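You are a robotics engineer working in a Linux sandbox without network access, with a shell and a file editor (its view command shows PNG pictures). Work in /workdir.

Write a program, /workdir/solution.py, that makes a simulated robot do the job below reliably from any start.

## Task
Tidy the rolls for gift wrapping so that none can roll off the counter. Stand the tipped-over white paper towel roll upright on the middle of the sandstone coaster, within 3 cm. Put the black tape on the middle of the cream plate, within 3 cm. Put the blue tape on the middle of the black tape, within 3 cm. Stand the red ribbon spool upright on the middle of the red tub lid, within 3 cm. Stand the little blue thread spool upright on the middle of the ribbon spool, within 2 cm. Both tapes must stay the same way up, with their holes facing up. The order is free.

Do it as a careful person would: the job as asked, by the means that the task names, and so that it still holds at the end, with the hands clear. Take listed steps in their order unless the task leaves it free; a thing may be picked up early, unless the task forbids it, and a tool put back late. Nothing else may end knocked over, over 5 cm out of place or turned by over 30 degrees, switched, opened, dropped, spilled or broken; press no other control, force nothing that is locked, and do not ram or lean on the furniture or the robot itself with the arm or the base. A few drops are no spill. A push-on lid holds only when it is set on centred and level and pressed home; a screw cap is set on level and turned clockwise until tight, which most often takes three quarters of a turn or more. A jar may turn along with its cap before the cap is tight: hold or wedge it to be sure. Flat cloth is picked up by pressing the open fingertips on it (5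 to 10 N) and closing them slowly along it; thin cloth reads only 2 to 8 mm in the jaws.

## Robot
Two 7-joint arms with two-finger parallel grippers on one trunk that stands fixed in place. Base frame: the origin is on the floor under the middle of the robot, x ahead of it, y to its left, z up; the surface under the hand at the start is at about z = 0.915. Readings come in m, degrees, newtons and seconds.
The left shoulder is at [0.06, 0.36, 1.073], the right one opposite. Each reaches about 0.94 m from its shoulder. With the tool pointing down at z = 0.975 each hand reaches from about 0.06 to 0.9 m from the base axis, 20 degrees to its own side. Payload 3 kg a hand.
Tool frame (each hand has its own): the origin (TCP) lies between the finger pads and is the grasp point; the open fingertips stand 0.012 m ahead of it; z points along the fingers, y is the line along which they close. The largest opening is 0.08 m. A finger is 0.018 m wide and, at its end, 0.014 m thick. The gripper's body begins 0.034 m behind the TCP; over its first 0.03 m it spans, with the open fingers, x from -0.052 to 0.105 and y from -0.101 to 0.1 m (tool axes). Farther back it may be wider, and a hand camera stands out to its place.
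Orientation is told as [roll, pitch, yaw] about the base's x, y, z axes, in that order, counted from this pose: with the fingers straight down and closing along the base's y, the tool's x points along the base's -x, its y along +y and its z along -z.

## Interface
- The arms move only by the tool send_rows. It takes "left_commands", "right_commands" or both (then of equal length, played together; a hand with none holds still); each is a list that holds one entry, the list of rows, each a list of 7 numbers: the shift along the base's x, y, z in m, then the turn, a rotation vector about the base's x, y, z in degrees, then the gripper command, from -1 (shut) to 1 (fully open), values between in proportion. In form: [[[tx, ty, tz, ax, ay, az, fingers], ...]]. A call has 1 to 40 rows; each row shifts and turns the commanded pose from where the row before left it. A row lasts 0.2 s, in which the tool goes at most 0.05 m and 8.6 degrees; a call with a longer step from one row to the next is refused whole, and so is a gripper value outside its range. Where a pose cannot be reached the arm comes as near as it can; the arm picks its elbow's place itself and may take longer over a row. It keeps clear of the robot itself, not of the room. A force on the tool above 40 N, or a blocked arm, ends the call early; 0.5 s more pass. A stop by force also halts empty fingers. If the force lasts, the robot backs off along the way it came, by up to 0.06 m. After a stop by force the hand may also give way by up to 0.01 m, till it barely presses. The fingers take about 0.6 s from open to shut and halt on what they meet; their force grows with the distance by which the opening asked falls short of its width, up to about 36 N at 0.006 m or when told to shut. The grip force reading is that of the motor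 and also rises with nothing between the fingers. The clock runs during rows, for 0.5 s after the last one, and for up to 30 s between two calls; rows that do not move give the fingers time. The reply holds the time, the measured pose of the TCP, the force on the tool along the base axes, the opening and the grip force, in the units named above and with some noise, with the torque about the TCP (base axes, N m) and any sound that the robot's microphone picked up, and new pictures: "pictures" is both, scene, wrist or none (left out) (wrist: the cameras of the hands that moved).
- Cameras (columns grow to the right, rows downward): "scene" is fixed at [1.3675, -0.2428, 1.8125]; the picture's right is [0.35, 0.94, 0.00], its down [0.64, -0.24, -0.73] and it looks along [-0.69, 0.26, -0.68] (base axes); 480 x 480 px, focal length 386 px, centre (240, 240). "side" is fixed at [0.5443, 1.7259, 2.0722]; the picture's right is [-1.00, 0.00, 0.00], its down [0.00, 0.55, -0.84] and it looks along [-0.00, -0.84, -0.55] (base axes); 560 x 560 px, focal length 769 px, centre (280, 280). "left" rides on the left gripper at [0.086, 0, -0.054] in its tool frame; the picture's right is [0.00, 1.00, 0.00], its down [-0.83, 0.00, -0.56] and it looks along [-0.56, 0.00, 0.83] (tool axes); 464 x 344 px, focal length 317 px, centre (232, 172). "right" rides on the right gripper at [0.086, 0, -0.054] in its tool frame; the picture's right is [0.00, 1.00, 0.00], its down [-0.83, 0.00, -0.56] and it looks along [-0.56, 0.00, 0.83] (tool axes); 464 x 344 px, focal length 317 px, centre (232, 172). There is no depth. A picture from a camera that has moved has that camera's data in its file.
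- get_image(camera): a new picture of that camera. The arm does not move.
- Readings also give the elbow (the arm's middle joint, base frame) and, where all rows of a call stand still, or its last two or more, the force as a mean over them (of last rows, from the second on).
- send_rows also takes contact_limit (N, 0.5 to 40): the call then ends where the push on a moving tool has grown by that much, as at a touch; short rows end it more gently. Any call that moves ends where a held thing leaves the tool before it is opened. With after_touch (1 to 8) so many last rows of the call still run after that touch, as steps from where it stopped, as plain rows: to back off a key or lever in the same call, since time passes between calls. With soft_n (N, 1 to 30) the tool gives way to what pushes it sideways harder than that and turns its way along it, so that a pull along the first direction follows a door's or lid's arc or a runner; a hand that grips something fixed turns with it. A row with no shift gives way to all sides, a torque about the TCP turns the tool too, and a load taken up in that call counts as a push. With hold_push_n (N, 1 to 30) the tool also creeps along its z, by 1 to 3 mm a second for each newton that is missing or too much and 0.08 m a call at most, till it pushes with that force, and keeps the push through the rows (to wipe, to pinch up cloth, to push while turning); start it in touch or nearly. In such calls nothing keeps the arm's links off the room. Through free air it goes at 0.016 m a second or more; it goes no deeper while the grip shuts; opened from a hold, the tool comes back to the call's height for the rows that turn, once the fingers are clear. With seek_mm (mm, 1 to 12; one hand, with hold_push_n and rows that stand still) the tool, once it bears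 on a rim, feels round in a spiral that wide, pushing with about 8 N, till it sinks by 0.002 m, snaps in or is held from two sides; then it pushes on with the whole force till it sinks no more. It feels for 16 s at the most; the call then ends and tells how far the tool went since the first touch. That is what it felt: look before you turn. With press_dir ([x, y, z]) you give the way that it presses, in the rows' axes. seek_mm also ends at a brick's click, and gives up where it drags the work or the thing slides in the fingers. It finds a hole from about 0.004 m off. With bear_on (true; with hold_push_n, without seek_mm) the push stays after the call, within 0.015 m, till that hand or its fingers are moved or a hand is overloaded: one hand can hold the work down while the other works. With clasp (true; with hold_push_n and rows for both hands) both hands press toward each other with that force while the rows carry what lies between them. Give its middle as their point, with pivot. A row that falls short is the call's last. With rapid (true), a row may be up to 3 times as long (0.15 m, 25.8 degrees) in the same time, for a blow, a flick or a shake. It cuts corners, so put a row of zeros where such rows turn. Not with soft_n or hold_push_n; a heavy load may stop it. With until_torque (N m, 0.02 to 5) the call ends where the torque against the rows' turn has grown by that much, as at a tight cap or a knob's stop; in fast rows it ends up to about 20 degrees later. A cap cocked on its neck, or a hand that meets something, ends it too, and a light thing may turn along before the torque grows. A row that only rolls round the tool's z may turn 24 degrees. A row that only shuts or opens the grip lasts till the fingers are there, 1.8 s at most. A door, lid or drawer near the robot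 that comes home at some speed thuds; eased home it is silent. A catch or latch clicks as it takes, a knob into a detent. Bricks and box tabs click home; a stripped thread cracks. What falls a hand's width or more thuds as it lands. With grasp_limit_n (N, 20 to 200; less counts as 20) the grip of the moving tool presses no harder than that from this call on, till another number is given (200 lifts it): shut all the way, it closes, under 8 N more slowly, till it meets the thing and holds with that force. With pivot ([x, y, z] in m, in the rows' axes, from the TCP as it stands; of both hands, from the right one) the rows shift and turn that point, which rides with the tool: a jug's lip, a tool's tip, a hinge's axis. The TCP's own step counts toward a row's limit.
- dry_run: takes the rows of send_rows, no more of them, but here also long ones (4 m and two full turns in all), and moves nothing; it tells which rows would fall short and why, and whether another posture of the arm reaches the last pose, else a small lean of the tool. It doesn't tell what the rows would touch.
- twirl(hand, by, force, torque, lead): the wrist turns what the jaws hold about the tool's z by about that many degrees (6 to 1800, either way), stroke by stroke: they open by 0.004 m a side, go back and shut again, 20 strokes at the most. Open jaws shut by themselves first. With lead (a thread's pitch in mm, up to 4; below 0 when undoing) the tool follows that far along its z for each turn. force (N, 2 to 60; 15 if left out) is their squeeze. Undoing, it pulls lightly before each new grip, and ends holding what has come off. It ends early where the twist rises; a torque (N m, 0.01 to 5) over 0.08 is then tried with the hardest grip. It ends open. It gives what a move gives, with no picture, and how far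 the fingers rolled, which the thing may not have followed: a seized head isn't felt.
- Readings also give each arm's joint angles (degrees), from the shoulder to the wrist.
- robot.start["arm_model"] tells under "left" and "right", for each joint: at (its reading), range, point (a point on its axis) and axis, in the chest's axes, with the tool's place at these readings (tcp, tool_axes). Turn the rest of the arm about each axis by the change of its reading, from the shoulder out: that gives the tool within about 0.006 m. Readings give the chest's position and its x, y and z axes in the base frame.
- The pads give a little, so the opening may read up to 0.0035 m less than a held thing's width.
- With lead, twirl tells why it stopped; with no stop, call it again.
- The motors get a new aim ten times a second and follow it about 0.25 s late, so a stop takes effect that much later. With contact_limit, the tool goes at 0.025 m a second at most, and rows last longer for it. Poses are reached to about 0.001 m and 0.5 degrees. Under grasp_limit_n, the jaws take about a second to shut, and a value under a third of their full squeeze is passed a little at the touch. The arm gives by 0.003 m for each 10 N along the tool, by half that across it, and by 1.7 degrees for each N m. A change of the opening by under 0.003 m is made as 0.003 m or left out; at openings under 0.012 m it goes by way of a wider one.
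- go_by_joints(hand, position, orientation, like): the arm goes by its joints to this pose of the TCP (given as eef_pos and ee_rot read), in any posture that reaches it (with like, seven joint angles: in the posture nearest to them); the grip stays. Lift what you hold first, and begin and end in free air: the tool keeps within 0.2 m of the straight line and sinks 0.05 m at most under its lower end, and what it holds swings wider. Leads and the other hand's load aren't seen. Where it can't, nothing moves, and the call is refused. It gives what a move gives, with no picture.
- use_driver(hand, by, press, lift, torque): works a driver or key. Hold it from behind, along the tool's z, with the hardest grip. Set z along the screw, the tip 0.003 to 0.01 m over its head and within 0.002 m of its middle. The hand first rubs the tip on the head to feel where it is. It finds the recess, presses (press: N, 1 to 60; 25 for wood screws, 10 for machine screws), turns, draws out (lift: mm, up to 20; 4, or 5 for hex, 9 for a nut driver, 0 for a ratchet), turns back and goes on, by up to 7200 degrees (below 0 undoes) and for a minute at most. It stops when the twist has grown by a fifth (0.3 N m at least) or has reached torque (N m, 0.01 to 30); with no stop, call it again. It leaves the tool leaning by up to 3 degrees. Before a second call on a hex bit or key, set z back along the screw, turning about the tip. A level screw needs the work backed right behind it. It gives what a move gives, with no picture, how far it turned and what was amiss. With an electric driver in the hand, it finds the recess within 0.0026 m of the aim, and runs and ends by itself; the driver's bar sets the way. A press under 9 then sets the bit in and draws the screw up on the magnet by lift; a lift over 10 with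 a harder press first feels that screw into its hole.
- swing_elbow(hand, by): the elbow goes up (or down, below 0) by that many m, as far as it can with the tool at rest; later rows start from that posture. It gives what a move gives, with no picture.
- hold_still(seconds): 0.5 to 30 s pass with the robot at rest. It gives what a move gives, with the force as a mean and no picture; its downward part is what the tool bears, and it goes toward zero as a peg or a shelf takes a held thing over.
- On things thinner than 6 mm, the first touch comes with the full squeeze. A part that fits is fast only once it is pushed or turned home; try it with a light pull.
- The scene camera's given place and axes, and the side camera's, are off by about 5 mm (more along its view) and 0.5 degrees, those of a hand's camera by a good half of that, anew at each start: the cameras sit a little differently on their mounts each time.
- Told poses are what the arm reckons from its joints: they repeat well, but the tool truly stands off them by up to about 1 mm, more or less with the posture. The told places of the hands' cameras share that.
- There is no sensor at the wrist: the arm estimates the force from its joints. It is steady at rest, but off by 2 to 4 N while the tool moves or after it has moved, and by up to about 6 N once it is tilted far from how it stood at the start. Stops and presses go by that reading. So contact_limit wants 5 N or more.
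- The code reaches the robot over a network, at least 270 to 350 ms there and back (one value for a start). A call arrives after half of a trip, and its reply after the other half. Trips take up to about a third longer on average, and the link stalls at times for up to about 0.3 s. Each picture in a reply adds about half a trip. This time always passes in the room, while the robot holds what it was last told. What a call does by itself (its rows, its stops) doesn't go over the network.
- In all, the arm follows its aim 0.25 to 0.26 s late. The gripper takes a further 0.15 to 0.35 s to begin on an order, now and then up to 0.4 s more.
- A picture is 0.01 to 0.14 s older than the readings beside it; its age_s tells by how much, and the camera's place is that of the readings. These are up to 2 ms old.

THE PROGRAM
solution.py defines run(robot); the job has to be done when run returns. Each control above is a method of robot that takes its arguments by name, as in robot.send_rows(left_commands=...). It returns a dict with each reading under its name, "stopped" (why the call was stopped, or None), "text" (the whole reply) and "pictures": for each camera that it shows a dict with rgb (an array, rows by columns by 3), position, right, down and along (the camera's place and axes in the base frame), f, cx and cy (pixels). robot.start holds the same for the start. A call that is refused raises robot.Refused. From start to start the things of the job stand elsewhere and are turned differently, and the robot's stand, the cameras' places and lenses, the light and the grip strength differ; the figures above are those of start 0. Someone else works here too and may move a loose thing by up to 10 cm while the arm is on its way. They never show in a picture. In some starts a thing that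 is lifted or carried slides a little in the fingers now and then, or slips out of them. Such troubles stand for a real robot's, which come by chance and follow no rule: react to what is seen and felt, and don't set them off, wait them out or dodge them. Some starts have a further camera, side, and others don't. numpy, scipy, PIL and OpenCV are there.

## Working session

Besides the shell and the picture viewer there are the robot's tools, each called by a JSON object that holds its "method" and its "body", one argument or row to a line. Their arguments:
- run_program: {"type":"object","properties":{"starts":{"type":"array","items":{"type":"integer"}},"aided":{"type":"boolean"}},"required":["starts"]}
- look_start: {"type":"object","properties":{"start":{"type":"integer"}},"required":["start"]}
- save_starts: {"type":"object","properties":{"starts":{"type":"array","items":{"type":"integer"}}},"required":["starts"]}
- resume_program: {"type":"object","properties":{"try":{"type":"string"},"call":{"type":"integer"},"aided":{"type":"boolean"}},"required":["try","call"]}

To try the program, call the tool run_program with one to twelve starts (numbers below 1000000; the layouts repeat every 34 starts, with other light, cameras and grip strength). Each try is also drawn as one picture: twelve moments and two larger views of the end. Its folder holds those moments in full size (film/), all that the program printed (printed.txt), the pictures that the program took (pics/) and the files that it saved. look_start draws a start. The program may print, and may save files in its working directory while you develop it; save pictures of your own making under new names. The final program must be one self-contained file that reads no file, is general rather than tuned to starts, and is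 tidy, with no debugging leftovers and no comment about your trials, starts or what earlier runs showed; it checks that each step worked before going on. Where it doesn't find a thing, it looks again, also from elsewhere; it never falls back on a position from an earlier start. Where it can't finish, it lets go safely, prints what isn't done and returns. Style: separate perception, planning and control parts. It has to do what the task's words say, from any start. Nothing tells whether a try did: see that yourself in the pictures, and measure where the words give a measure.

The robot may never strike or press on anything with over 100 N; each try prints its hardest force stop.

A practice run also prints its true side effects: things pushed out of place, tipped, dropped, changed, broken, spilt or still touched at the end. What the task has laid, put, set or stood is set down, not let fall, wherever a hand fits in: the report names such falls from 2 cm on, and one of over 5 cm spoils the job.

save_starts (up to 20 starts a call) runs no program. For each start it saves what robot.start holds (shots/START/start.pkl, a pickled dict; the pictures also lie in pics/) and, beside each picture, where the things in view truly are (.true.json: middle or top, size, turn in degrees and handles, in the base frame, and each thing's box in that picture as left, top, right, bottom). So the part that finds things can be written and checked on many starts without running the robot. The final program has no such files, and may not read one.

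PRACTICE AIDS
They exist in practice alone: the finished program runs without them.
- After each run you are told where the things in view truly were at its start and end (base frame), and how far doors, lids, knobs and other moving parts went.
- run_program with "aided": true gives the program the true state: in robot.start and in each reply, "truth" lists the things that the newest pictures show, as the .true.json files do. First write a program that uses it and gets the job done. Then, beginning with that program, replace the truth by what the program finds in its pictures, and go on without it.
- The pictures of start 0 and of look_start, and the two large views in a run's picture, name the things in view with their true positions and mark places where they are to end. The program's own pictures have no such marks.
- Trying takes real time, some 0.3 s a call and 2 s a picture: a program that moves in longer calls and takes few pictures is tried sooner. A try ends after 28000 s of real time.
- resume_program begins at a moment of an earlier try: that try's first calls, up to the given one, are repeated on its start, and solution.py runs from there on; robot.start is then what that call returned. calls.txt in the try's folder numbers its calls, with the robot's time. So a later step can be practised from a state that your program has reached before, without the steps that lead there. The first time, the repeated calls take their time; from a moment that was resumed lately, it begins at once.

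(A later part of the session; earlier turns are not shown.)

{"method": "run_program", "body": {
  "starts": [170,171,172,173,176,179,180,181,187,191,197,199],
  "aided": true
}}

```text
start 170: the program ran to its end; ended at 398 s after 198 calls; force stops 0; side effects: none; picture: runs/019_start170/film.png
truly, at the start (base frame, m): paper towel roll middle [0.819, -0.378, 0.951], turned 76.0 degrees; sandstone coaster middle [0.552, -0.095, 0.918], turned -82.0 degrees; duct tape middle [0.361, -0.105, 0.939], turned 157.0 degrees; side plate middle [0.389, 0.087, 0.924], turned 3.0 degrees; masking tape middle [0.542, 0.344, 0.927], turned 27.0 degrees; ribbon spool middle [0.376, 0.29, 0.935], turned -176.0 degrees; food tub lid middle [0.816, 0.546, 1.013], turned -117.0 degrees; thread spool middle [0.618, 0.486, 0.931], turned 126.0 degrees; gift box lid middle [0.642, 0.059, 1.174], turned -72.0 degrees; pink gift box middle [0.642, 0.059, 1.118], turned -72.0 degrees; gift box lid middle [0.638, 0.055, 1.038], turned -81.0 degrees; pink gift box middle [0.638, 0.055, 0.981], turned -81.0 degrees; cake candles pack middle [0.806, 0.01, 1.008], turned -84.0 degrees; treat bags pack middle [0.855, -0.02, 1.02], turned -76.0 degrees; ribbed tumbler middle [0.6, -0.388, 0.989], turned -14.0 degrees; balloons pack middle [0.82, 0.27, 1.024], turned -100.0 degrees
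truly, at the end (base frame, m): paper towel roll middle [0.551, -0.096, 1.062], turned 78.0 degrees; sandstone coaster middle [0.552, -0.095, 0.918], turned -82.0 degrees; duct tape middle [0.389, 0.085, 0.946], turned -143.0 degrees; side plate middle [0.389, 0.087, 0.924], turned 3.0 degrees; masking tape middle [0.391, 0.085, 0.982], turned 59.0 degrees; ribbon spool middle [0.817, 0.545, 1.038], turned 109.0 degrees; food tub lid middle [0.816, 0.546, 1.013], turned -117.0 degrees; thread spool middle [0.816, 0.546, 1.074], turned 127.0 degrees; ribbed tumbler middle [0.355, -0.685, 1.001], turned -47.0 degrees; ribbed tumbler middle [0.6, -0.388, 0.989], turned -14.0 degrees
truly, parts that move: outlet test button slides from 0 (shut) to 2 (open) mm: -0 at the start, -0 to -0 on the way, -0 at the end; outlet reset button slides from 0 (shut) to 4 (open) mm: 0 at the start, 0 to 0 on the way, 0 at the end
Done: the black tape upright on the middle of the plate
Done: the blue tape upright on the middle of the black tape
Done: the ribbon spool upright on the middle of the tub lid
Done: the thread spool upright on the middle of the ribbon spool
Done: the paper towel roll upright on the middle of the coaster

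start 171: the program ran to its end; ended at 539 s after 266 calls; force stops 0; side effects: none; picture: runs/019_start171/film.png
truly, at the start (base frame, m): paper towel roll middle [0.769, -0.378, 0.951], turned 76.0 degrees; sandstone coaster middle [0.721, -0.218, 0.918], turned 13.0 degrees; duct tape middle [0.329, -0.251, 0.939], turned -66.0 degrees; side plate middle [0.321, 0.122, 0.924], turned 169.0 degrees; masking tape middle [0.576, 0.259, 0.927], turned 111.0 degrees; ribbon spool middle [0.367, 0.309, 0.935], turned -163.0 degrees; food tub lid middle [0.713, 0.584, 1.013], turned 64.0 degrees; thread spool middle [0.474, 0.35, 0.931], turned -18.0 degrees; gift box lid middle [0.592, 0.059, 1.174], turned -72.0 degrees; pink gift box middle [0.592, 0.059, 1.118], turned -72.0 degrees; gift box lid middle [0.588, 0.055, 1.038], turned -81.0 degrees; pink gift box middle [0.588, 0.055, 0.981], turned -81.0 degrees; cake candles pack middle [0.756, 0.01, 1.008], turned -84.0 degrees; balloons pack middle [0.77, 0.27, 1.024], turned -100.0 degrees; treat bags pack middle [0.805, -0.02, 1.02], turned -76.0 degrees; ribbed tumbler middle [0.55, -0.388, 0.989], turned -14.0 degrees
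truly, at the end (base frame, m): paper towel roll middle [0.716, -0.213, 1.062], turned -36.0 degrees; sandstone coaster middle [0.721, -0.218, 0.918], turned 13.0 degrees; duct tape middle [0.321, 0.122, 0.945], turned 42.0 degrees; side plate middle [0.321, 0.122, 0.924], turned 169.0 degrees; masking tape middle [0.322, 0.124, 0.982], turned 56.0 degrees; ribbon spool middle [0.714, 0.586, 1.038], turned 167.0 degrees; food tub lid middle [0.713, 0.584, 1.013], turned 64.0 degrees; thread spool middle [0.715, 0.587, 1.074], turned -4.0 degrees; ribbed tumbler middle [0.305, -0.685, 1.001], turned -47.0 degrees; ribbed tumbler middle [0.55, -0.388, 0.989], turned -14.0 degrees
truly, parts that move: outlet reset button slides from 0 (shut) to 4 (open) mm: 0 at the start, 0 to 0 on the way, 0 at the end
136 s: the blue tape slipped
433 s: the paper towel roll slipped
Done: the black tape upright on the middle of the plate
Done: the blue tape upright on the middle of the black tape
Done: the ribbon spool upright on the middle of the tub lid
Done: the thread spool upright on the middle of the ribbon spool
Done: the paper towel roll upright on the middle of the coaster

start 172: the program ran to its end; ended at 402 s after 210 calls; force stops 0; side effects: none; picture: runs/019_start172/film.png
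truly, at the start (base frame, m): paper towel roll middle [0.819, -0.428, 0.951], turned 76.0 degrees; sandstone coaster middle [0.627, -0.259, 0.918], turned -42.0 degrees; duct tape middle [0.395, -0.214, 0.939], turned 66.0 degrees; side plate middle [0.433, 0.064, 0.924], turned -85.0 degrees; masking tape middle [0.604, 0.367, 0.927], turned -47.0 degrees; ribbon spool middle [0.422, 0.285, 0.935], turned 50.0 degrees; food tub lid middle [0.848, 0.442, 1.013], turned 88.0 degrees; thread spool middle [0.341, 0.536, 0.931], turned 30.0 degrees; gift box lid middle [0.642, 0.009, 1.174], turned -72.0 degrees; pink gift box middle [0.642, 0.009, 1.118], turned -72.0 degrees; gift box lid middle [0.638, 0.005, 1.038], turned -81.0 degrees; pink gift box middle [0.638, 0.005, 0.981], turned -81.0 degrees; ribbed tumbler middle [0.6, -0.438, 0.989], turned -14.0 degrees; cake candles pack middle [0.806, -0.04, 1.008], turned -84.0 degrees; treat bags pack middle [0.855, -0.07, 1.02], turned -76.0 degrees; balloons pack middle [0.82, 0.22, 1.024], turned -100.0 degrees
truly, at the end (base frame, m): paper towel roll middle [0.623, -0.26, 1.062], turned 3.0 degrees; sandstone coaster middle [0.627, -0.259, 0.918], turned -42.0 degrees; duct tape middle [0.432, 0.063, 0.945], turned 110.0 degrees; side plate middle [0.433, 0.064, 0.924], turned -85.0 degrees; masking tape middle [0.432, 0.063, 0.982], turned -78.0 degrees; ribbon spool middle [0.849, 0.442, 1.038], turned 110.0 degrees; food tub lid middle [0.848, 0.442, 1.013], turned 88.0 degrees; thread spool middle [0.85, 0.441, 1.074], turned 150.0 degrees; ribbed tumbler middle [0.355, -0.735, 1.001], turned -47.0 degrees; ribbed tumbler middle [0.6, -0.438, 0.989], turned -14.0 degrees
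63 s: the black tape is not where it was
Done: the black tape upright on the middle of the plate
Done: the blue tape upright on the middle of the black tape
Done: the ribbon spool upright on the middle of the tub lid
Done: the thread spool upright on the middle of the ribbon spool
Done: the paper towel roll upright on the middle of the coaster

start 173: the program ran to its end; ended at 399 s after 198 calls; force stops 0; side effects: none; picture: runs/019_start173/film.png
truly, at the start (base frame, m): paper towel roll middle [0.919, -0.428, 0.951], turned 76.0 degrees; sandstone coaster middle [0.724, -0.242, 0.918], turned 3.0 degrees; duct tape middle [0.539, -0.339, 0.939], turned 128.0 degrees; side plate middle [0.5, 0.067, 0.924], turned 91.0 degrees; masking tape middle [0.661, 0.25, 0.927], turned 179.0 degrees; ribbon spool middle [0.589, 0.524, 0.935], turned 69.0 degrees; food tub lid middle [0.902, 0.519, 1.013], turned 112.0 degrees; thread spool middle [0.502, 0.456, 0.931], turned -28.0 degrees; gift box lid middle [0.742, 0.009, 1.174], turned -72.0 degrees; pink gift box middle [0.742, 0.009, 1.118], turned -72.0 degrees; gift box lid middle [0.738, 0.005, 1.038], turned -81.0 degrees; pink gift box middle [0.738, 0.005, 0.981], turned -81.0 degrees; ribbed tumbler middle [0.7, -0.438, 0.989], turned -14.0 degrees; cake candles pack middle [0.906, -0.04, 1.008], turned -84.0 degrees; treat bags pack middle [0.955, -0.07, 1.02], turned -76.0 degrees; paper straws pack middle [1.02, -0.055, 1.041], turned -94.0 degrees
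truly, at the end (base frame, m): paper towel roll middle [0.721, -0.243, 1.062], turned 16.0 degrees; sandstone coaster middle [0.724, -0.242, 0.918], turned 3.0 degrees; duct tape middle [0.5, 0.067, 0.945], turned -172.0 degrees; side plate middle [0.5, 0.067, 0.924], turned 91.0 degrees; masking tape middle [0.501, 0.065, 0.982], turned 165.0 degrees; ribbon spool middle [0.903, 0.519, 1.038], turned -66.0 degrees; food tub lid middle [0.902, 0.519, 1.013], turned 112.0 degrees; thread spool middle [0.903, 0.519, 1.074], turned -133.0 degrees; ribbed tumbler middle [0.455, -0.735, 1.001], turned -47.0 degrees
Done: the black tape upright on the middle of the plate
Done: the blue tape upright on the middle of the black tape
Done: the ribbon spool upright on the middle of the tub lid
Done: the thread spool upright on the middle of the ribbon spool
Done: the paper towel roll upright on the middle of the coaster

start 176: the program ran to its end; ended at 488 s after 234 calls; force stops 0; side effects: none; picture: runs/019_start176/film.png
truly, at the start (base frame, m): paper towel roll middle [0.819, -0.378, 0.951], turned 76.0 degrees; sandstone coaster middle [0.799, -0.228, 0.918], turned 165.0 degrees; duct tape middle [0.443, -0.241, 0.939], turned -155.0 degrees; side plate middle [0.388, 0.152, 0.924], turned -169.0 degrees; masking tape middle [0.598, 0.265, 0.927], turned -90.0 degrees; ribbon spool middle [0.55, 0.454, 0.935], turned -139.0 degrees; food tub lid middle [0.832, 0.563, 1.013], turned 135.0 degrees; thread spool middle [0.319, 0.645, 0.931], turned 52.0 degrees; gift box lid middle [0.642, 0.059, 1.174], turned -72.0 degrees; pink gift box middle [0.642, 0.059, 1.118], turned -72.0 degrees; gift box lid middle [0.638, 0.055, 1.038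], turned -81.0 degrees; pink gift box middle [0.638, 0.055, 0.981], turned -81.0 degrees; cake candles pack middle [0.806, 0.01, 1.008], turned -84.0 degrees; treat bags pack middle [0.855, -0.02, 1.02], turned -76.0 degrees; streamers pack middle [0.857, 0.14, 1.036], turned -90.0 degrees; paper straws pack middle [0.92, -0.005, 1.041], turned -94.0 degrees
truly, at the end (base frame, m): paper towel roll middle [0.797, -0.222, 1.062], turned 110.0 degrees; sandstone coaster middle [0.799, -0.228, 0.918], turned 165.0 degrees; duct tape middle [0.387, 0.152, 0.945], turned -79.0 degrees; side plate middle [0.388, 0.152, 0.924], turned -169.0 degrees; masking tape middle [0.387, 0.151, 0.982], turned -103.0 degrees; ribbon spool middle [0.833, 0.562, 1.038], turned -124.0 degrees; food tub lid middle [0.832, 0.563, 1.013], turned 135.0 degrees; thread spool middle [0.833, 0.563, 1.074], turned -69.0 degrees; ribbed tumbler middle [0.355, -0.685, 1.001], turned -47.0 degrees; ribbed tumbler middle [0.6, -0.388, 0.989], turned -14.0 degrees
truly, parts that move: outlet test button slides from 0 (shut) to 2 (open) mm: -0 at the start, -0 to -0 on the way, -0 at the end; outlet reset button slides from 0 (shut) to 4 (open) mm: 0 at the start, 0 to 0 on the way, 0 at the end
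69 s: the black tape is not where it was
Done: the black tape upright on the middle of the plate
Done: the blue tape upright on the middle of the black tape
Done: the ribbon spool upright on the middle of the tub lid
Done: the thread spool upright on the middle of the ribbon spool
Done: the paper towel roll upright on the middle of the coaster

start 179: the program ran to its end; ended at 514 s after 260 calls; force stops 0; side effects: none; picture: runs/019_start179/film.png
truly, at the start (base frame, m): paper towel roll middle [0.819, -0.478, 0.951], turned 76.0 degrees; sandstone coaster middle [0.643, -0.316, 0.918], turned -130.0 degrees; duct tape middle [0.417, -0.271, 0.939], turned 0.0 degrees; side plate middle [0.41, -0.021, 0.924], turned -28.0 degrees; masking tape middle [0.61, 0.219, 0.927], turned -169.0 degrees; ribbon spool middle [0.419, 0.448, 0.935], turned 84.0 degrees; food tub lid middle [0.857, 0.405, 1.013], turned -47.0 degrees; thread spool middle [0.483, 0.373, 0.931], turned -17.0 degrees; gift box lid middle [0.642, -0.041, 1.174], turned -72.0 degrees; pink gift box middle [0.642, -0.041, 1.118], turned -72.0 degrees; gift box lid middle [0.638, -0.045, 1.038], turned -81.0 degrees; pink gift box middle [0.638, -0.045, 0.981], turned -81.0 degrees; cake candles pack middle [0.806, -0.09, 1.008], turned -84.0 degrees; treat bags pack middle [0.855, -0.12, 1.02], turned -76.0 degrees; ribbed tumbler middle [0.6, -0.488, 0.989], turned -14.0 degrees; balloons pack middle [0.82, 0.17, 1.024], turned -100.0 degrees
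truly, at the end (base frame, m): paper towel roll middle [0.645, -0.324, 1.062], turned -41.0 degrees; sandstone coaster middle [0.643, -0.316, 0.918], turned -130.0 degrees; duct tape middle [0.411, -0.022, 0.946], turned 2.0 degrees; side plate middle [0.41, -0.021, 0.924], turned -27.0 degrees; masking tape middle [0.41, -0.022, 0.982], turned 156.0 degrees; ribbon spool middle [0.858, 0.405, 1.038], turned 114.0 degrees; food tub lid middle [0.857, 0.405, 1.013], turned -47.0 degrees; thread spool middle [0.858, 0.406, 1.074], turned 89.0 degrees; ribbed tumbler middle [0.6, -0.488, 0.989], turned -14.0 degrees
115 s: the blue tape slipped
147 s: the blue tape slipped
Done: the black tape upright on the middle of the plate
Done: the blue tape upright on the middle of the black tape
Done: the ribbon spool upright on the middle of the tub lid
Done: the thread spool upright on the middle of the ribbon spool
Done: the paper towel roll upright on the middle of the coaster

start 180: the program ran to its end; ended at 477 s after 229 calls; force stops 0; side effects: none; picture: runs/019_start180/film.png
truly, at the start (base frame, m): paper towel roll middle [0.869, -0.478, 0.951], turned 76.0 degrees; sandstone coaster middle [0.454, -0.432, 0.918], turned 100.0 degrees; duct tape middle [0.411, -0.185, 0.939], turned 161.0 degrees; side plate middle [0.444, 0.008, 0.924], turned 177.0 degrees; masking tape middle [0.607, 0.197, 0.927], turned 83.0 degrees; ribbon spool middle [0.534, 0.479, 0.935], turned -120.0 degrees; food tub lid middle [0.889, 0.431, 1.013], turned -151.0 degrees; thread spool middle [0.408, 0.323, 0.931], turned 6.0 degrees; gift box lid middle [0.692, -0.041, 1.174], turned -72.0 degrees; pink gift box middle [0.692, -0.041, 1.118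], turned -72.0 degrees; gift box lid middle [0.688, -0.045, 1.038], turned -81.0 degrees; pink gift box middle [0.688, -0.045, 0.981], turned -81.0 degrees; cake candles pack middle [0.856, -0.09, 1.008], turned -84.0 degrees; treat bags pack middle [0.905, -0.12, 1.02], turned -76.0 degrees; streamers pack middle [0.907, 0.04, 1.036], turned -90.0 degrees; balloons pack middle [0.87, 0.17, 1.024], turned -100.0 degrees
truly, at the end (base frame, m): paper towel roll middle [0.455, -0.428, 1.062], turned -57.0 degrees; sandstone coaster middle [0.454, -0.432, 0.918], turned 100.0 degrees; duct tape middle [0.443, 0.007, 0.946], turned -155.0 degrees; side plate middle [0.444, 0.008, 0.924], turned 177.0 degrees; masking tape middle [0.444, 0.009, 0.982], turned 45.0 degrees; ribbon spool middle [0.889, 0.432, 1.038], turned -135.0 degrees; food tub lid middle [0.889, 0.431, 1.013], turned -151.0 degrees; thread spool middle [0.889, 0.431, 1.074], turned -145.0 degrees
121 s: the blue tape slipped
153 s: the blue tape is not where it was
Done: the black tape upright on the middle of the plate
Done: the blue tape upright on the middle of the black tape
Done: the ribbon spool upright on the middle of the tub lid
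Done: the thread spool upright on the middle of the ribbon spool
Done: the paper towel roll upright on the middle of the coaster

start 181: the program ran to its end; ended at 444 s after 212 calls; force stops 0; side effects: none; picture: runs/019_start181/film.png
truly, at the start (base frame, m): paper towel roll middle [0.819, -0.478, 0.951], turned 76.0 degrees; sandstone coaster middle [0.617, -0.292, 0.918], turned 129.0 degrees; duct tape middle [0.371, -0.238, 0.939], turned -38.0 degrees; side plate middle [0.394, -0.016, 0.924], turned -176.0 degrees; masking tape middle [0.514, 0.204, 0.927], turned 92.0 degrees; ribbon spool middle [0.401, 0.396, 0.935], turned -132.0 degrees; food tub lid middle [0.849, 0.493, 1.013], turned 46.0 degrees; thread spool middle [0.518, 0.449, 0.931], turned 1.0 degrees; gift box lid middle [0.642, -0.041, 1.174], turned -72.0 degrees; pink gift box middle [0.642, -0.041, 1.118], turned -72.0 degrees; gift box lid middle [0.638, -0.045, 1.038], turned -81.0 degrees; pink gift box middle [0.638, -0.045, 0.981], turned -81.0 degrees; balloons pack middle [0.82, 0.17, 1.024], turned -100.0 degrees; cake candles pack middle [0.806, -0.09, 1.008], turned -84.0 degrees; treat bags pack middle [0.855, -0.12, 1.02], turned -76.0 degrees; party napkins pack middle [0.9, 0.145, 1.049], turned -82.0 degrees
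truly, at the end (base frame, m): paper towel roll middle [0.614, -0.291, 1.062], turned 49.0 degrees; sandstone coaster middle [0.617, -0.292, 0.918], turned 129.0 degrees; duct tape middle [0.394, -0.016, 0.945], turned -39.0 degrees; side plate middle [0.394, -0.016, 0.924], turned -176.0 degrees; masking tape middle [0.394, -0.016, 0.982], turned 76.0 degrees; ribbon spool middle [0.849, 0.493, 1.038], turned 123.0 degrees; food tub lid middle [0.849, 0.493, 1.013], turned 46.0 degrees; thread spool middle [0.85, 0.493, 1.074], turned -105.0 degrees; ribbed tumbler middle [0.6, -0.488, 0.989], turned -14.0 degrees
67 s: the black tape is not where it was
Done: the black tape upright on the middle of the plate
Done: the blue tape upright on the middle of the black tape
Done: the ribbon spool upright on the middle of the tub lid
Done: the thread spool upright on the middle of the ribbon spool
Done: the paper towel roll upright on the middle of the coaster

start 187: the program ran to its end; ended at 392 s after 198 calls; force stops 0; side effects: none; picture: runs/019_start187/film.png
truly, at the start (base frame, m): paper towel roll middle [0.919, -0.428, 0.951], turned 76.0 degrees; sandstone coaster middle [0.554, -0.336, 0.918], turned -63.0 degrees; duct tape middle [0.6, -0.16, 0.939], turned 80.0 degrees; side plate middle [0.499, 0.084, 0.924], turned -109.0 degrees; masking tape middle [0.731, 0.317, 0.927], turned 180.0 degrees; ribbon spool middle [0.439, 0.487, 0.935], turned -172.0 degrees; food tub lid middle [0.837, 0.504, 1.013], turned 41.0 degrees; thread spool middle [0.604, 0.414, 0.931], turned 27.0 degrees; gift box lid middle [0.742, 0.009, 1.174], turned -72.0 degrees; pink gift box middle [0.742, 0.009, 1.118], turned -72.0 degrees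; gift box lid middle [0.738, 0.005, 1.038], turned -81.0 degrees; pink gift box middle [0.738, 0.005, 0.981], turned -81.0 degrees; cake candles pack middle [0.906, -0.04, 1.008], turned -84.0 degrees; ribbed tumbler middle [0.7, -0.438, 0.989], turned -14.0 degrees; treat bags pack middle [0.955, -0.07, 1.02], turned -76.0 degrees
truly, at the end (base frame, m): paper towel roll middle [0.553, -0.338, 1.062], turned -42.0 degrees; sandstone coaster middle [0.554, -0.336, 0.918], turned -63.0 degrees; duct tape middle [0.499, 0.083, 0.946], turned 138.0 degrees; side plate middle [0.499, 0.084, 0.924], turned -109.0 degrees; masking tape middle [0.5, 0.081, 0.982], turned 163.0 degrees; ribbon spool middle [0.836, 0.503, 1.038], turned -142.0 degrees; food tub lid middle [0.837, 0.504, 1.013], turned 41.0 degrees; thread spool middle [0.833, 0.503, 1.074], turned 26.0 degrees; ribbed tumbler middle [0.455, -0.735, 1.001], turned -47.0 degrees
truly, parts that move: end cabinet drawer slides from 0 (shut) to 420 (open) mm: 0 at the start, 0 to 0 on the way, 0 at the end
Done: the black tape upright on the middle of the plate
Done: the blue tape upright on the middle of the black tape
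Done: the ribbon spool upright on the middle of the tub lid
Done: the thread spool upright on the middle of the ribbon spool
Done: the paper towel roll upright on the middle of the coaster

start 191: the program ran to its end; ended at 476 s after 243 calls; force stops 1, the hardest at 40 N; side effects: none; picture: runs/019_start191/film.png
truly, at the start (base frame, m): paper towel roll middle [0.869, -0.428, 0.951], turned 76.0 degrees; sandstone coaster middle [0.513, -0.47, 0.918], turned -178.0 degrees; duct tape middle [0.487, -0.245, 0.939], turned -50.0 degrees; side plate middle [0.446, 0.207, 0.924], turned -3.0 degrees; masking tape middle [0.66, 0.301, 0.927], turned 14.0 degrees; ribbon spool middle [0.51, 0.503, 0.935], turned -160.0 degrees; food tub lid middle [0.788, 0.523, 1.013], turned -58.0 degrees; thread spool middle [0.558, 0.405, 0.931], turned -109.0 degrees; gift box lid middle [0.692, 0.009, 1.174], turned -72.0 degrees; pink gift box middle [0.692, 0.009, 1.118], turned -72.0 degrees; gift box lid middle [0.688, 0.005, 1.038], turned -81.0 degrees; pink gift box middle [0.688, 0.005, 0.981], turned -81.0 degrees; cake candles pack middle [0.856, -0.04, 1.008], turned -84.0 degrees; treat bags pack middle [0.905, -0.07, 1.02], turned -76.0 degrees; balloons pack middle [0.87, 0.22, 1.024], turned -100.0 degrees; streamers pack middle [0.907, 0.091, 1.036], turned -90.0 degrees
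truly, at the end (base frame, m): paper towel roll middle [0.513, -0.47, 1.062], turned -42.0 degrees; sandstone coaster middle [0.513, -0.47, 0.918], turned -178.0 degrees; duct tape middle [0.446, 0.207, 0.945], turned 21.0 degrees; side plate middle [0.446, 0.207, 0.924], turned -3.0 degrees; masking tape middle [0.444, 0.207, 0.982], turned 30.0 degrees; ribbon spool middle [0.791, 0.524, 1.038], turned -161.0 degrees; food tub lid middle [0.788, 0.523, 1.013], turned -58.0 degrees; thread spool middle [0.791, 0.525, 1.074], turned -94.0 degrees; ribbed tumbler middle [0.405, -0.735, 1.001], turned -47.0 degrees
70 s: the black tape slipped
376 s: the coaster cannot be reached with this grasp
378 s: there is no room for the paper towel roll
Done: the black tape upright on the middle of the plate
Done: the blue tape upright on the middle of the black tape
Done: the ribbon spool upright on the middle of the tub lid
Done: the thread spool upright on the middle of the ribbon spool
Done: the paper towel roll upright on the middle of the coaster

start 197: the program ran to its end; ended at 482 s after 234 calls; force stops 0; side effects: none; picture: runs/019_start197/film.png
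truly, at the start (base frame, m): paper towel roll middle [0.819, -0.378, 0.951], turned 76.0 degrees; sandstone coaster middle [0.631, -0.096, 0.918], turned 116.0 degrees; duct tape middle [0.439, -0.141, 0.939], turned -63.0 degrees; side plate middle [0.458, 0.1, 0.924], turned -178.0 degrees; masking tape middle [0.584, 0.384, 0.927], turned -139.0 degrees; ribbon spool middle [0.341, 0.407, 0.935], turned -42.0 degrees; food tub lid middle [0.792, 0.535, 1.013], turned -158.0 degrees; thread spool middle [0.341, 0.542, 0.931], turned -154.0 degrees; gift box lid middle [0.642, 0.059, 1.174], turned -72.0 degrees; pink gift box middle [0.642, 0.059, 1.118], turned -72.0 degrees; gift box lid middle [0.638, 0.055, 1.038], turned -81.0 degrees; pink gift box middle [0.638, 0.055, 0.981], turned -81.0 degrees; cake candles pack middle [0.806, 0.01, 1.008], turned -84.0 degrees; food tub middle [0.792, 0.535, 0.961], turned -158.0 degrees; balloons pack middle [0.82, 0.27, 1.024], turned -100.0 degrees; treat bags pack middle [0.855, -0.02, 1.02], turned -76.0 degrees
truly, at the end (base frame, m): paper towel roll middle [0.622, -0.099, 1.062], turned 15.0 degrees; sandstone coaster middle [0.631, -0.096, 0.918], turned 116.0 degrees; duct tape middle [0.458, 0.098, 0.946], turned -5.0 degrees; side plate middle [0.458, 0.1, 0.924], turned -178.0 degrees; masking tape middle [0.459, 0.095, 0.982], turned -173.0 degrees; ribbon spool middle [0.792, 0.536, 1.038], turned -132.0 degrees; food tub lid middle [0.792, 0.535, 1.013], turned -158.0 degrees; thread spool middle [0.792, 0.537, 1.074], turned 116.0 degrees; ribbed tumbler middle [0.355, -0.685, 1.001], turned -47.0 degrees; ribbed tumbler middle [0.6, -0.388, 0.989], turned -14.0 degrees
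truly, parts that move: outlet test button slides from 0 (shut) to 2 (open) mm: -0 at the start, -0 to -0 on the way, -0 at the end; outlet reset button slides from 0 (shut) to 4 (open) mm: 0 at the start, 0 to 0 on the way, 0 at the end
66 s: the black tape is not where it was
Done: the black tape upright on the middle of the plate
Done: the blue tape upright on the middle of the black tape
Done: the ribbon spool upright on the middle of the tub lid
Done: the thread spool upright on the middle of the ribbon spool
Done: the paper towel roll upright on the middle of the coaster

start 199: the program ran to its end; ended at 442 s after 222 calls; force stops 0; side effects: none; picture: runs/019_start199/film.png
truly, at the start (base frame, m): paper towel roll middle [0.869, -0.428, 0.951], turned 76.0 degrees; sandstone coaster middle [0.47, -0.415, 0.918], turned -27.0 degrees; duct tape middle [0.643, -0.236, 0.939], turned 39.0 degrees; side plate middle [0.48, 0.08, 0.924], turned -90.0 degrees; masking tape middle [0.592, 0.295, 0.927], turned -48.0 degrees; ribbon spool middle [0.406, 0.288, 0.935], turned -40.0 degrees; food tub lid middle [0.809, 0.451, 1.013], turned -134.0 degrees; thread spool middle [0.415, 0.47, 0.931], turned -161.0 degrees; ribbed tumbler middle [0.405, -0.735, 1.001], turned -47.0 degrees; tall glass middle [0.54, -0.805, 0.994], turned -90.0 degrees; ribbed tumbler middle [0.65, -0.438, 0.989], turned -14.0 degrees; gift box lid middle [0.692, 0.009, 1.174], turned -72.0 degrees; pink gift box middle [0.692, 0.009, 1.118], turned -72.0 degrees; ribbed tumbler middle [0.49, -0.968, 1.049], turned -71.0 degrees; gift box lid middle [0.688, 0.005, 1.038], turned -81.0 degrees; ribbed tumbler middle [0.49, -0.968, 1.001], turned -82.0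 degrees
truly, at the end (base frame, m): paper towel roll middle [0.471, -0.415, 1.062], turned -58.0 degrees; sandstone coaster middle [0.47, -0.415, 0.918], turned -27.0 degrees; duct tape middle [0.481, 0.078, 0.946], turned 95.0 degrees; side plate middle [0.48, 0.08, 0.924], turned -90.0 degrees; masking tape middle [0.484, 0.076, 0.982], turned -60.0 degrees; ribbon spool middle [0.811, 0.451, 1.038], turned -85.0 degrees; food tub lid middle [0.809, 0.451, 1.013], turned -134.0 degrees; thread spool middle [0.811, 0.452, 1.074], turned 123.0 degrees; ribbed tumbler middle [0.405, -0.735, 1.001], turned -47.0 degrees
truly, parts that move: end cabinet drawer slides from 0 (shut) to 420 (open) mm: 0 at the start, 0 to 0 on the way, 0 at the end
Done: the black tape upright on the middle of the plate
Done: the blue tape upright on the middle of the black tape
Done: the ribbon spool upright on the middle of the tub lid
Done: the thread spool upright on the middle of the ribbon spool
Done: the paper towel roll upright on the middle of the coaster
```

```bash
cd /workdir; awk '/attempt paper/{f=1} f' runs/019_start191/log.txt | grep -v "viewpoint\|swin\|track" | cut -c1-200 | head -44
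```

```text
 291.0 attempt paper towel roll
 298.1   #163 send r 18 (400 -518 1359) (0 10 0) q (-5 -20 -12 95 -8 114 -19) F (-0 1 -1) w 53.8/0 
 302.5   #165 send l 12 (400 521 1361) (0 10 0) q (-2 -20 -15 94 -9 115 -19) F (0 0 0) w 58.8/0 
 303.6   transfer paper towel roll (512 -469 922) -> <plan 26 right g(848 -421 956)(0 12 166) r(509 -464 1042)(-180 78 -59)> 28.0s
 303.6   transfer paper towel roll (420 -330 915) -> <plan 28 right g(867 -426 956)(0 12 166) r(420 -324 1055)(-180 78 -89)> 27.6s
 303.6   transfer paper towel roll (520 -260 915) -> <plan 17 right g(867 -426 956)(0 12 166) r(517 -255 1055)(-180 78 -59)> 27.0s
 303.6   transfer paper towel roll (560 -600 915) -> <plan 37 right g(829 -416 956)(0 6 166) r(556 -596 1015)(-180 84 -44)> 21.4s
 303.6 pick right paper towel roll 
 340.0   #167 send r 24 (817 -413 1107) (0 12 166) q (-2 32 -2 71 -2 65 -169) F (0 0 -1) w 79.8/0 
 344.2   #171 send r 7 (835 -419 1016) (0 12 166) q (-2 39 -3 73 -0 56 -170) F (-1 0 0) w 79.8/0 
 347.0   #175 send r 1 (837 -420 1007) (-0 12 166) q (-2 40 -3 73 0 56 -170) F (-1 1 0) w 79.8/0 
 350.9   #176 send r 13 (847 -422 956) (0 12 167) q (-3 45 -2 72 -0 51 -170) F (-0 0 -1) w 79.8/0 stopped in row 13 (right hand): the force on the tool passed its limit
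 352.9   #177 send r 1 (847 -422 956) (0 12 167) q (-3 45 -2 72 -0 51 -170) F (-0 -0 -1) w 56.7/28 
 354.7   #178 send r 4 (846 -422 1005) (0 12 167) q (-3 42 -2 70 -1 57 -170) F (1 -0 -4) w 56.2/27 
 354.7 line_up right coaster
 354.7   best_release right -> [13.44 <(508 -463 1042)(179 78 -60)>] 13.0s
 376.2   #179 send r 38 (510 -463 1093) (180 78 -58) q (-12 -11 23 157 -112 86 -30) F (-2 -1 -3) w 56.2/27 
 376.2   has_turned right -> [True <paper towel roll (513 -469 1113) l4 b-61 q1.00 w0.00 err(-2 2 -2) t4>] 0.0s
 376.2   best_release right -> [2000.00 None] 0.0s
 376.2 SETBACK in line_up the coaster cannot be reached with this grasp
 377.7   #181 send r 1 (510 -463 1093) (180 78 -58) q (-12 -12 23 157 -112 85 -30) F (-2 -1 -3) w 56.2/27 
 377.7 put_aside right
 377.7   best_release right -> [2000.00 None] 0.0s
 377.7   best_release right -> [2000.00 None] 0.0s
 377.7   best_release right -> [2000.00 None] 0.0s
 377.7 SETBACK in put_aside there is no room for the paper towel roll
 378.7   #182 send r 1 (510 -463 1093) (180 78 -58) q (-12 -12 23 157 -112 85 -30) F (-2 -1 -4) w 56.2/26 
 378.7 lower_anywhere right
 382.6   #183 send r 20 (510 -465 1040) (180 75 -59) q (-12 2 24 156 -114 98 -22) F (-4 0 -3) w 56.2/27 stopped in row 16 (right hand): the force on the tool changed by as mu
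 382.6 let_go right <paper towel roll (513 -470 1060) l1 b-69 q1.00 w0.00 err(-1 1 -3) t1>
 384.1   #184 send r 1 (510 -465 1040) (180 75 -59) q (-12 2 24 156 -114 98 -22) F (-4 0 -4) w 80.1/0 
 385.1   #185 send r 1 (503 -453 1036) (180 75 -59) q (-11 2 26 157 -111 99 -21) F (-4 -1 -4) w 80.1/0 
 386.7   #186 send r 4 (479 -416 1024) (180 75 -59) q (-6 3 29 158 -104 103 -20) F (-3 -1 -6) w 80.1/0 
 388.1   #187 send r 3 (465 -390 1075) (180 75 -59) q (-3 -9 32 160 -98 98 -28) F (-1 -1 -4) w 80.1/0 
 388.1 attempt paper towel roll
 388.1 find_again paper towel roll
 393.1   #188 send r 19 (460 -419 1280) (-20 22 36) q (-4 -24 8 115 -25 96 -38) F (-0 1 -4) w 80.1/0 
 397.6   #190 send r 14 (593 -603 1314) (-0 -5 121) q (-9 15 -22 62 9 108 -149) F (-0 -0 -1) w 80.1/0 
 397.6   find paper towel roll [ri189 ri191] -> <paper towel roll (510 -469 1062) l0 b0 q0.89 w1.31 err(-4 1 0) t0> 0.3s
 397.6   look_closely paper towel roll [ri189 ri191] -> None 0.1s
 403.1   #192 send r 18 (400 -519 1360) (0 10 -0) q (-8 -20 -10 95 -7 114 -20) F (-1 -1 -1) w 80.1/0 
 404.2   transfer paper towel roll (512 -469 922) -> <plan 2 right g(510 -469 1180)(0 0 10) r(512 -469 1180)(0 0 10)> 0.7s
 404.2 pick right paper towel roll 
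 407.3   #194 send r 4 (509 -470 1280) (0 0 10) q (-4 -16 -8 105 -2 91 -22) F (-1 0 -0) w 80.1/0 
```

```bash
cd /workdir && grep -n "passed its limit" runs/019_*/log.txt | cut -c1-220; grep -h "let_go right <paper" runs/019_*/log.txt | cut -c1-130; awk '/attempt paper/{f=1} f' runs/019_start171/log.txt | grep -v "viewpoint\|swin\|track\|#" | cut -c1-170 | sed -n 6,22p
```

```text
runs/019_start191/log.txt:188: 350.9   #176 send r 13 (847 -422 956) (0 12 167) q (-3 45 -2 72 -0 51 -170) F (-0 0 -1) w 79.8/0 stopped in row 13 (right hand): the force on the tool passed its limit
 349.9 let_go right <paper towel roll (551 -95 1062) l0 b-71 q0.86 w1.10 err(0 1 0) t0>
 393.4 let_go right <paper towel roll (370 -280 1055) l0 b28 q0.62 w0.46 err(-2 4 0) t0>
 434.4 let_go right <paper towel roll (593 -242 1055) l0 b-6 q0.96 w1.71 err(62 13 0) t0>
 491.6 let_go right <paper towel roll (720 -219 1062) l0 b-150 q0.97 w1.52 err(0 -3 -1) t1>
 353.7 let_go right <paper towel roll (625 -260 1062) l0 b-104 q0.67 w0.84 err(2 -0 0) t0>
 352.9 let_go right <paper towel roll (722 -243 1062) l0 b153 q0.56 w0.38 err(0 0 0) t179>
 375.7 let_go right <paper towel roll (480 -210 1055) l0 b-117 q0.51 w0.58 err(1 0 0) t0>
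 437.9 let_go right <paper towel roll (797 -228 1062) l0 b107 q1.00 w1.71 err(1 -2 -1) t1>
 411.7 let_go right <paper towel roll (470 -320 1055) l0 b1 q0.65 w0.67 err(1 -1 0) t0>
 468.1 let_go right <paper towel roll (641 -316 1062) l0 b60 q0.98 w1.76 err(-2 3 -1) t1>
 425.6 let_go right <paper towel roll (454 -431 1062) l0 b154 q0.65 w0.78 err(-2 2 -2) t4>
 397.1 let_go right <paper towel roll (614 -292 1062) l0 b-91 q0.97 w0.93 err(-1 -0 0) t0>
 346.8 let_go right <paper towel roll (554 -339 1062) l0 b144 q0.65 w0.58 err(-1 -2 0) t1>
 382.6 let_go right <paper towel roll (513 -470 1060) l1 b-69 q1.00 w0.00 err(-1 1 -3) t1>
 436.7 let_go right <paper towel roll (512 -469 1062) l0 b98 q0.96 w1.95 err(-2 1 0) t0>
 384.6 let_go right <paper towel roll (440 -130 1055) l0 b48 q0.48 w0.60 err(0 -1 0) t0>
 438.3 let_go right <paper towel roll (629 -100 1062) l0 b81 q0.98 w1.25 err(3 -2 -1) t2>
 346.9 let_go right <paper towel roll (530 -260 1055) l0 b31 q0.62 w0.55 err(-1 -1 0) t0>
 403.4 let_go right <paper towel roll (471 -416 1062) l0 b-108 q0.98 w1.82 err(-1 0 0) t0>
 369.3 put_aside right [[(370 -280 915) False]]
 369.3   best_release right -> [8.88 <(367 -275 1055)(-34 90 87)>] 13.0s
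 388.5   has_turned right -> [False <paper towel roll (371 -280 1105) l0 b28 q0.62 w0.46 err(-2 4 13) t0>] 0.0s
 388.5 set_down right (370 -280 915)
 393.4 let_go right <paper towel roll (370 -280 1055) l0 b28 q0.62 w0.46 err(-2 4 0) t0>
 398.9 attempt paper towel roll
 398.9 find_again paper towel roll
 407.6   find paper towel roll [ri188 ri190] -> <paper towel roll (372 -284 1055) l0 b0 q0.98 w1.36 err(-0 0 0) t0> 0.2s
 407.6   look_closely paper towel roll [ri188 ri190] -> None 0.1s
 413.3   transfer paper towel roll (720 -219 922) -> <plan 6 right g(372 -284 1173)(0 0 30) r(720 -219 1180)(0 0 30)> 0.7s
 413.3 pick right paper towel roll 
 428.9 line_up right coaster
 428.9   best_release right -> [3.85 <(721 -219 1180)(-0 -0 45)>] 1.6s
 433.4 SETBACK in line_up the paper towel roll slipped
 434.4 give_up_load right
 434.4 let_go right <paper towel roll (593 -242 1055) l0 b-6 q0.96 w1.71 err(62 13 0) t0>
 440.1 attempt paper towel roll
```

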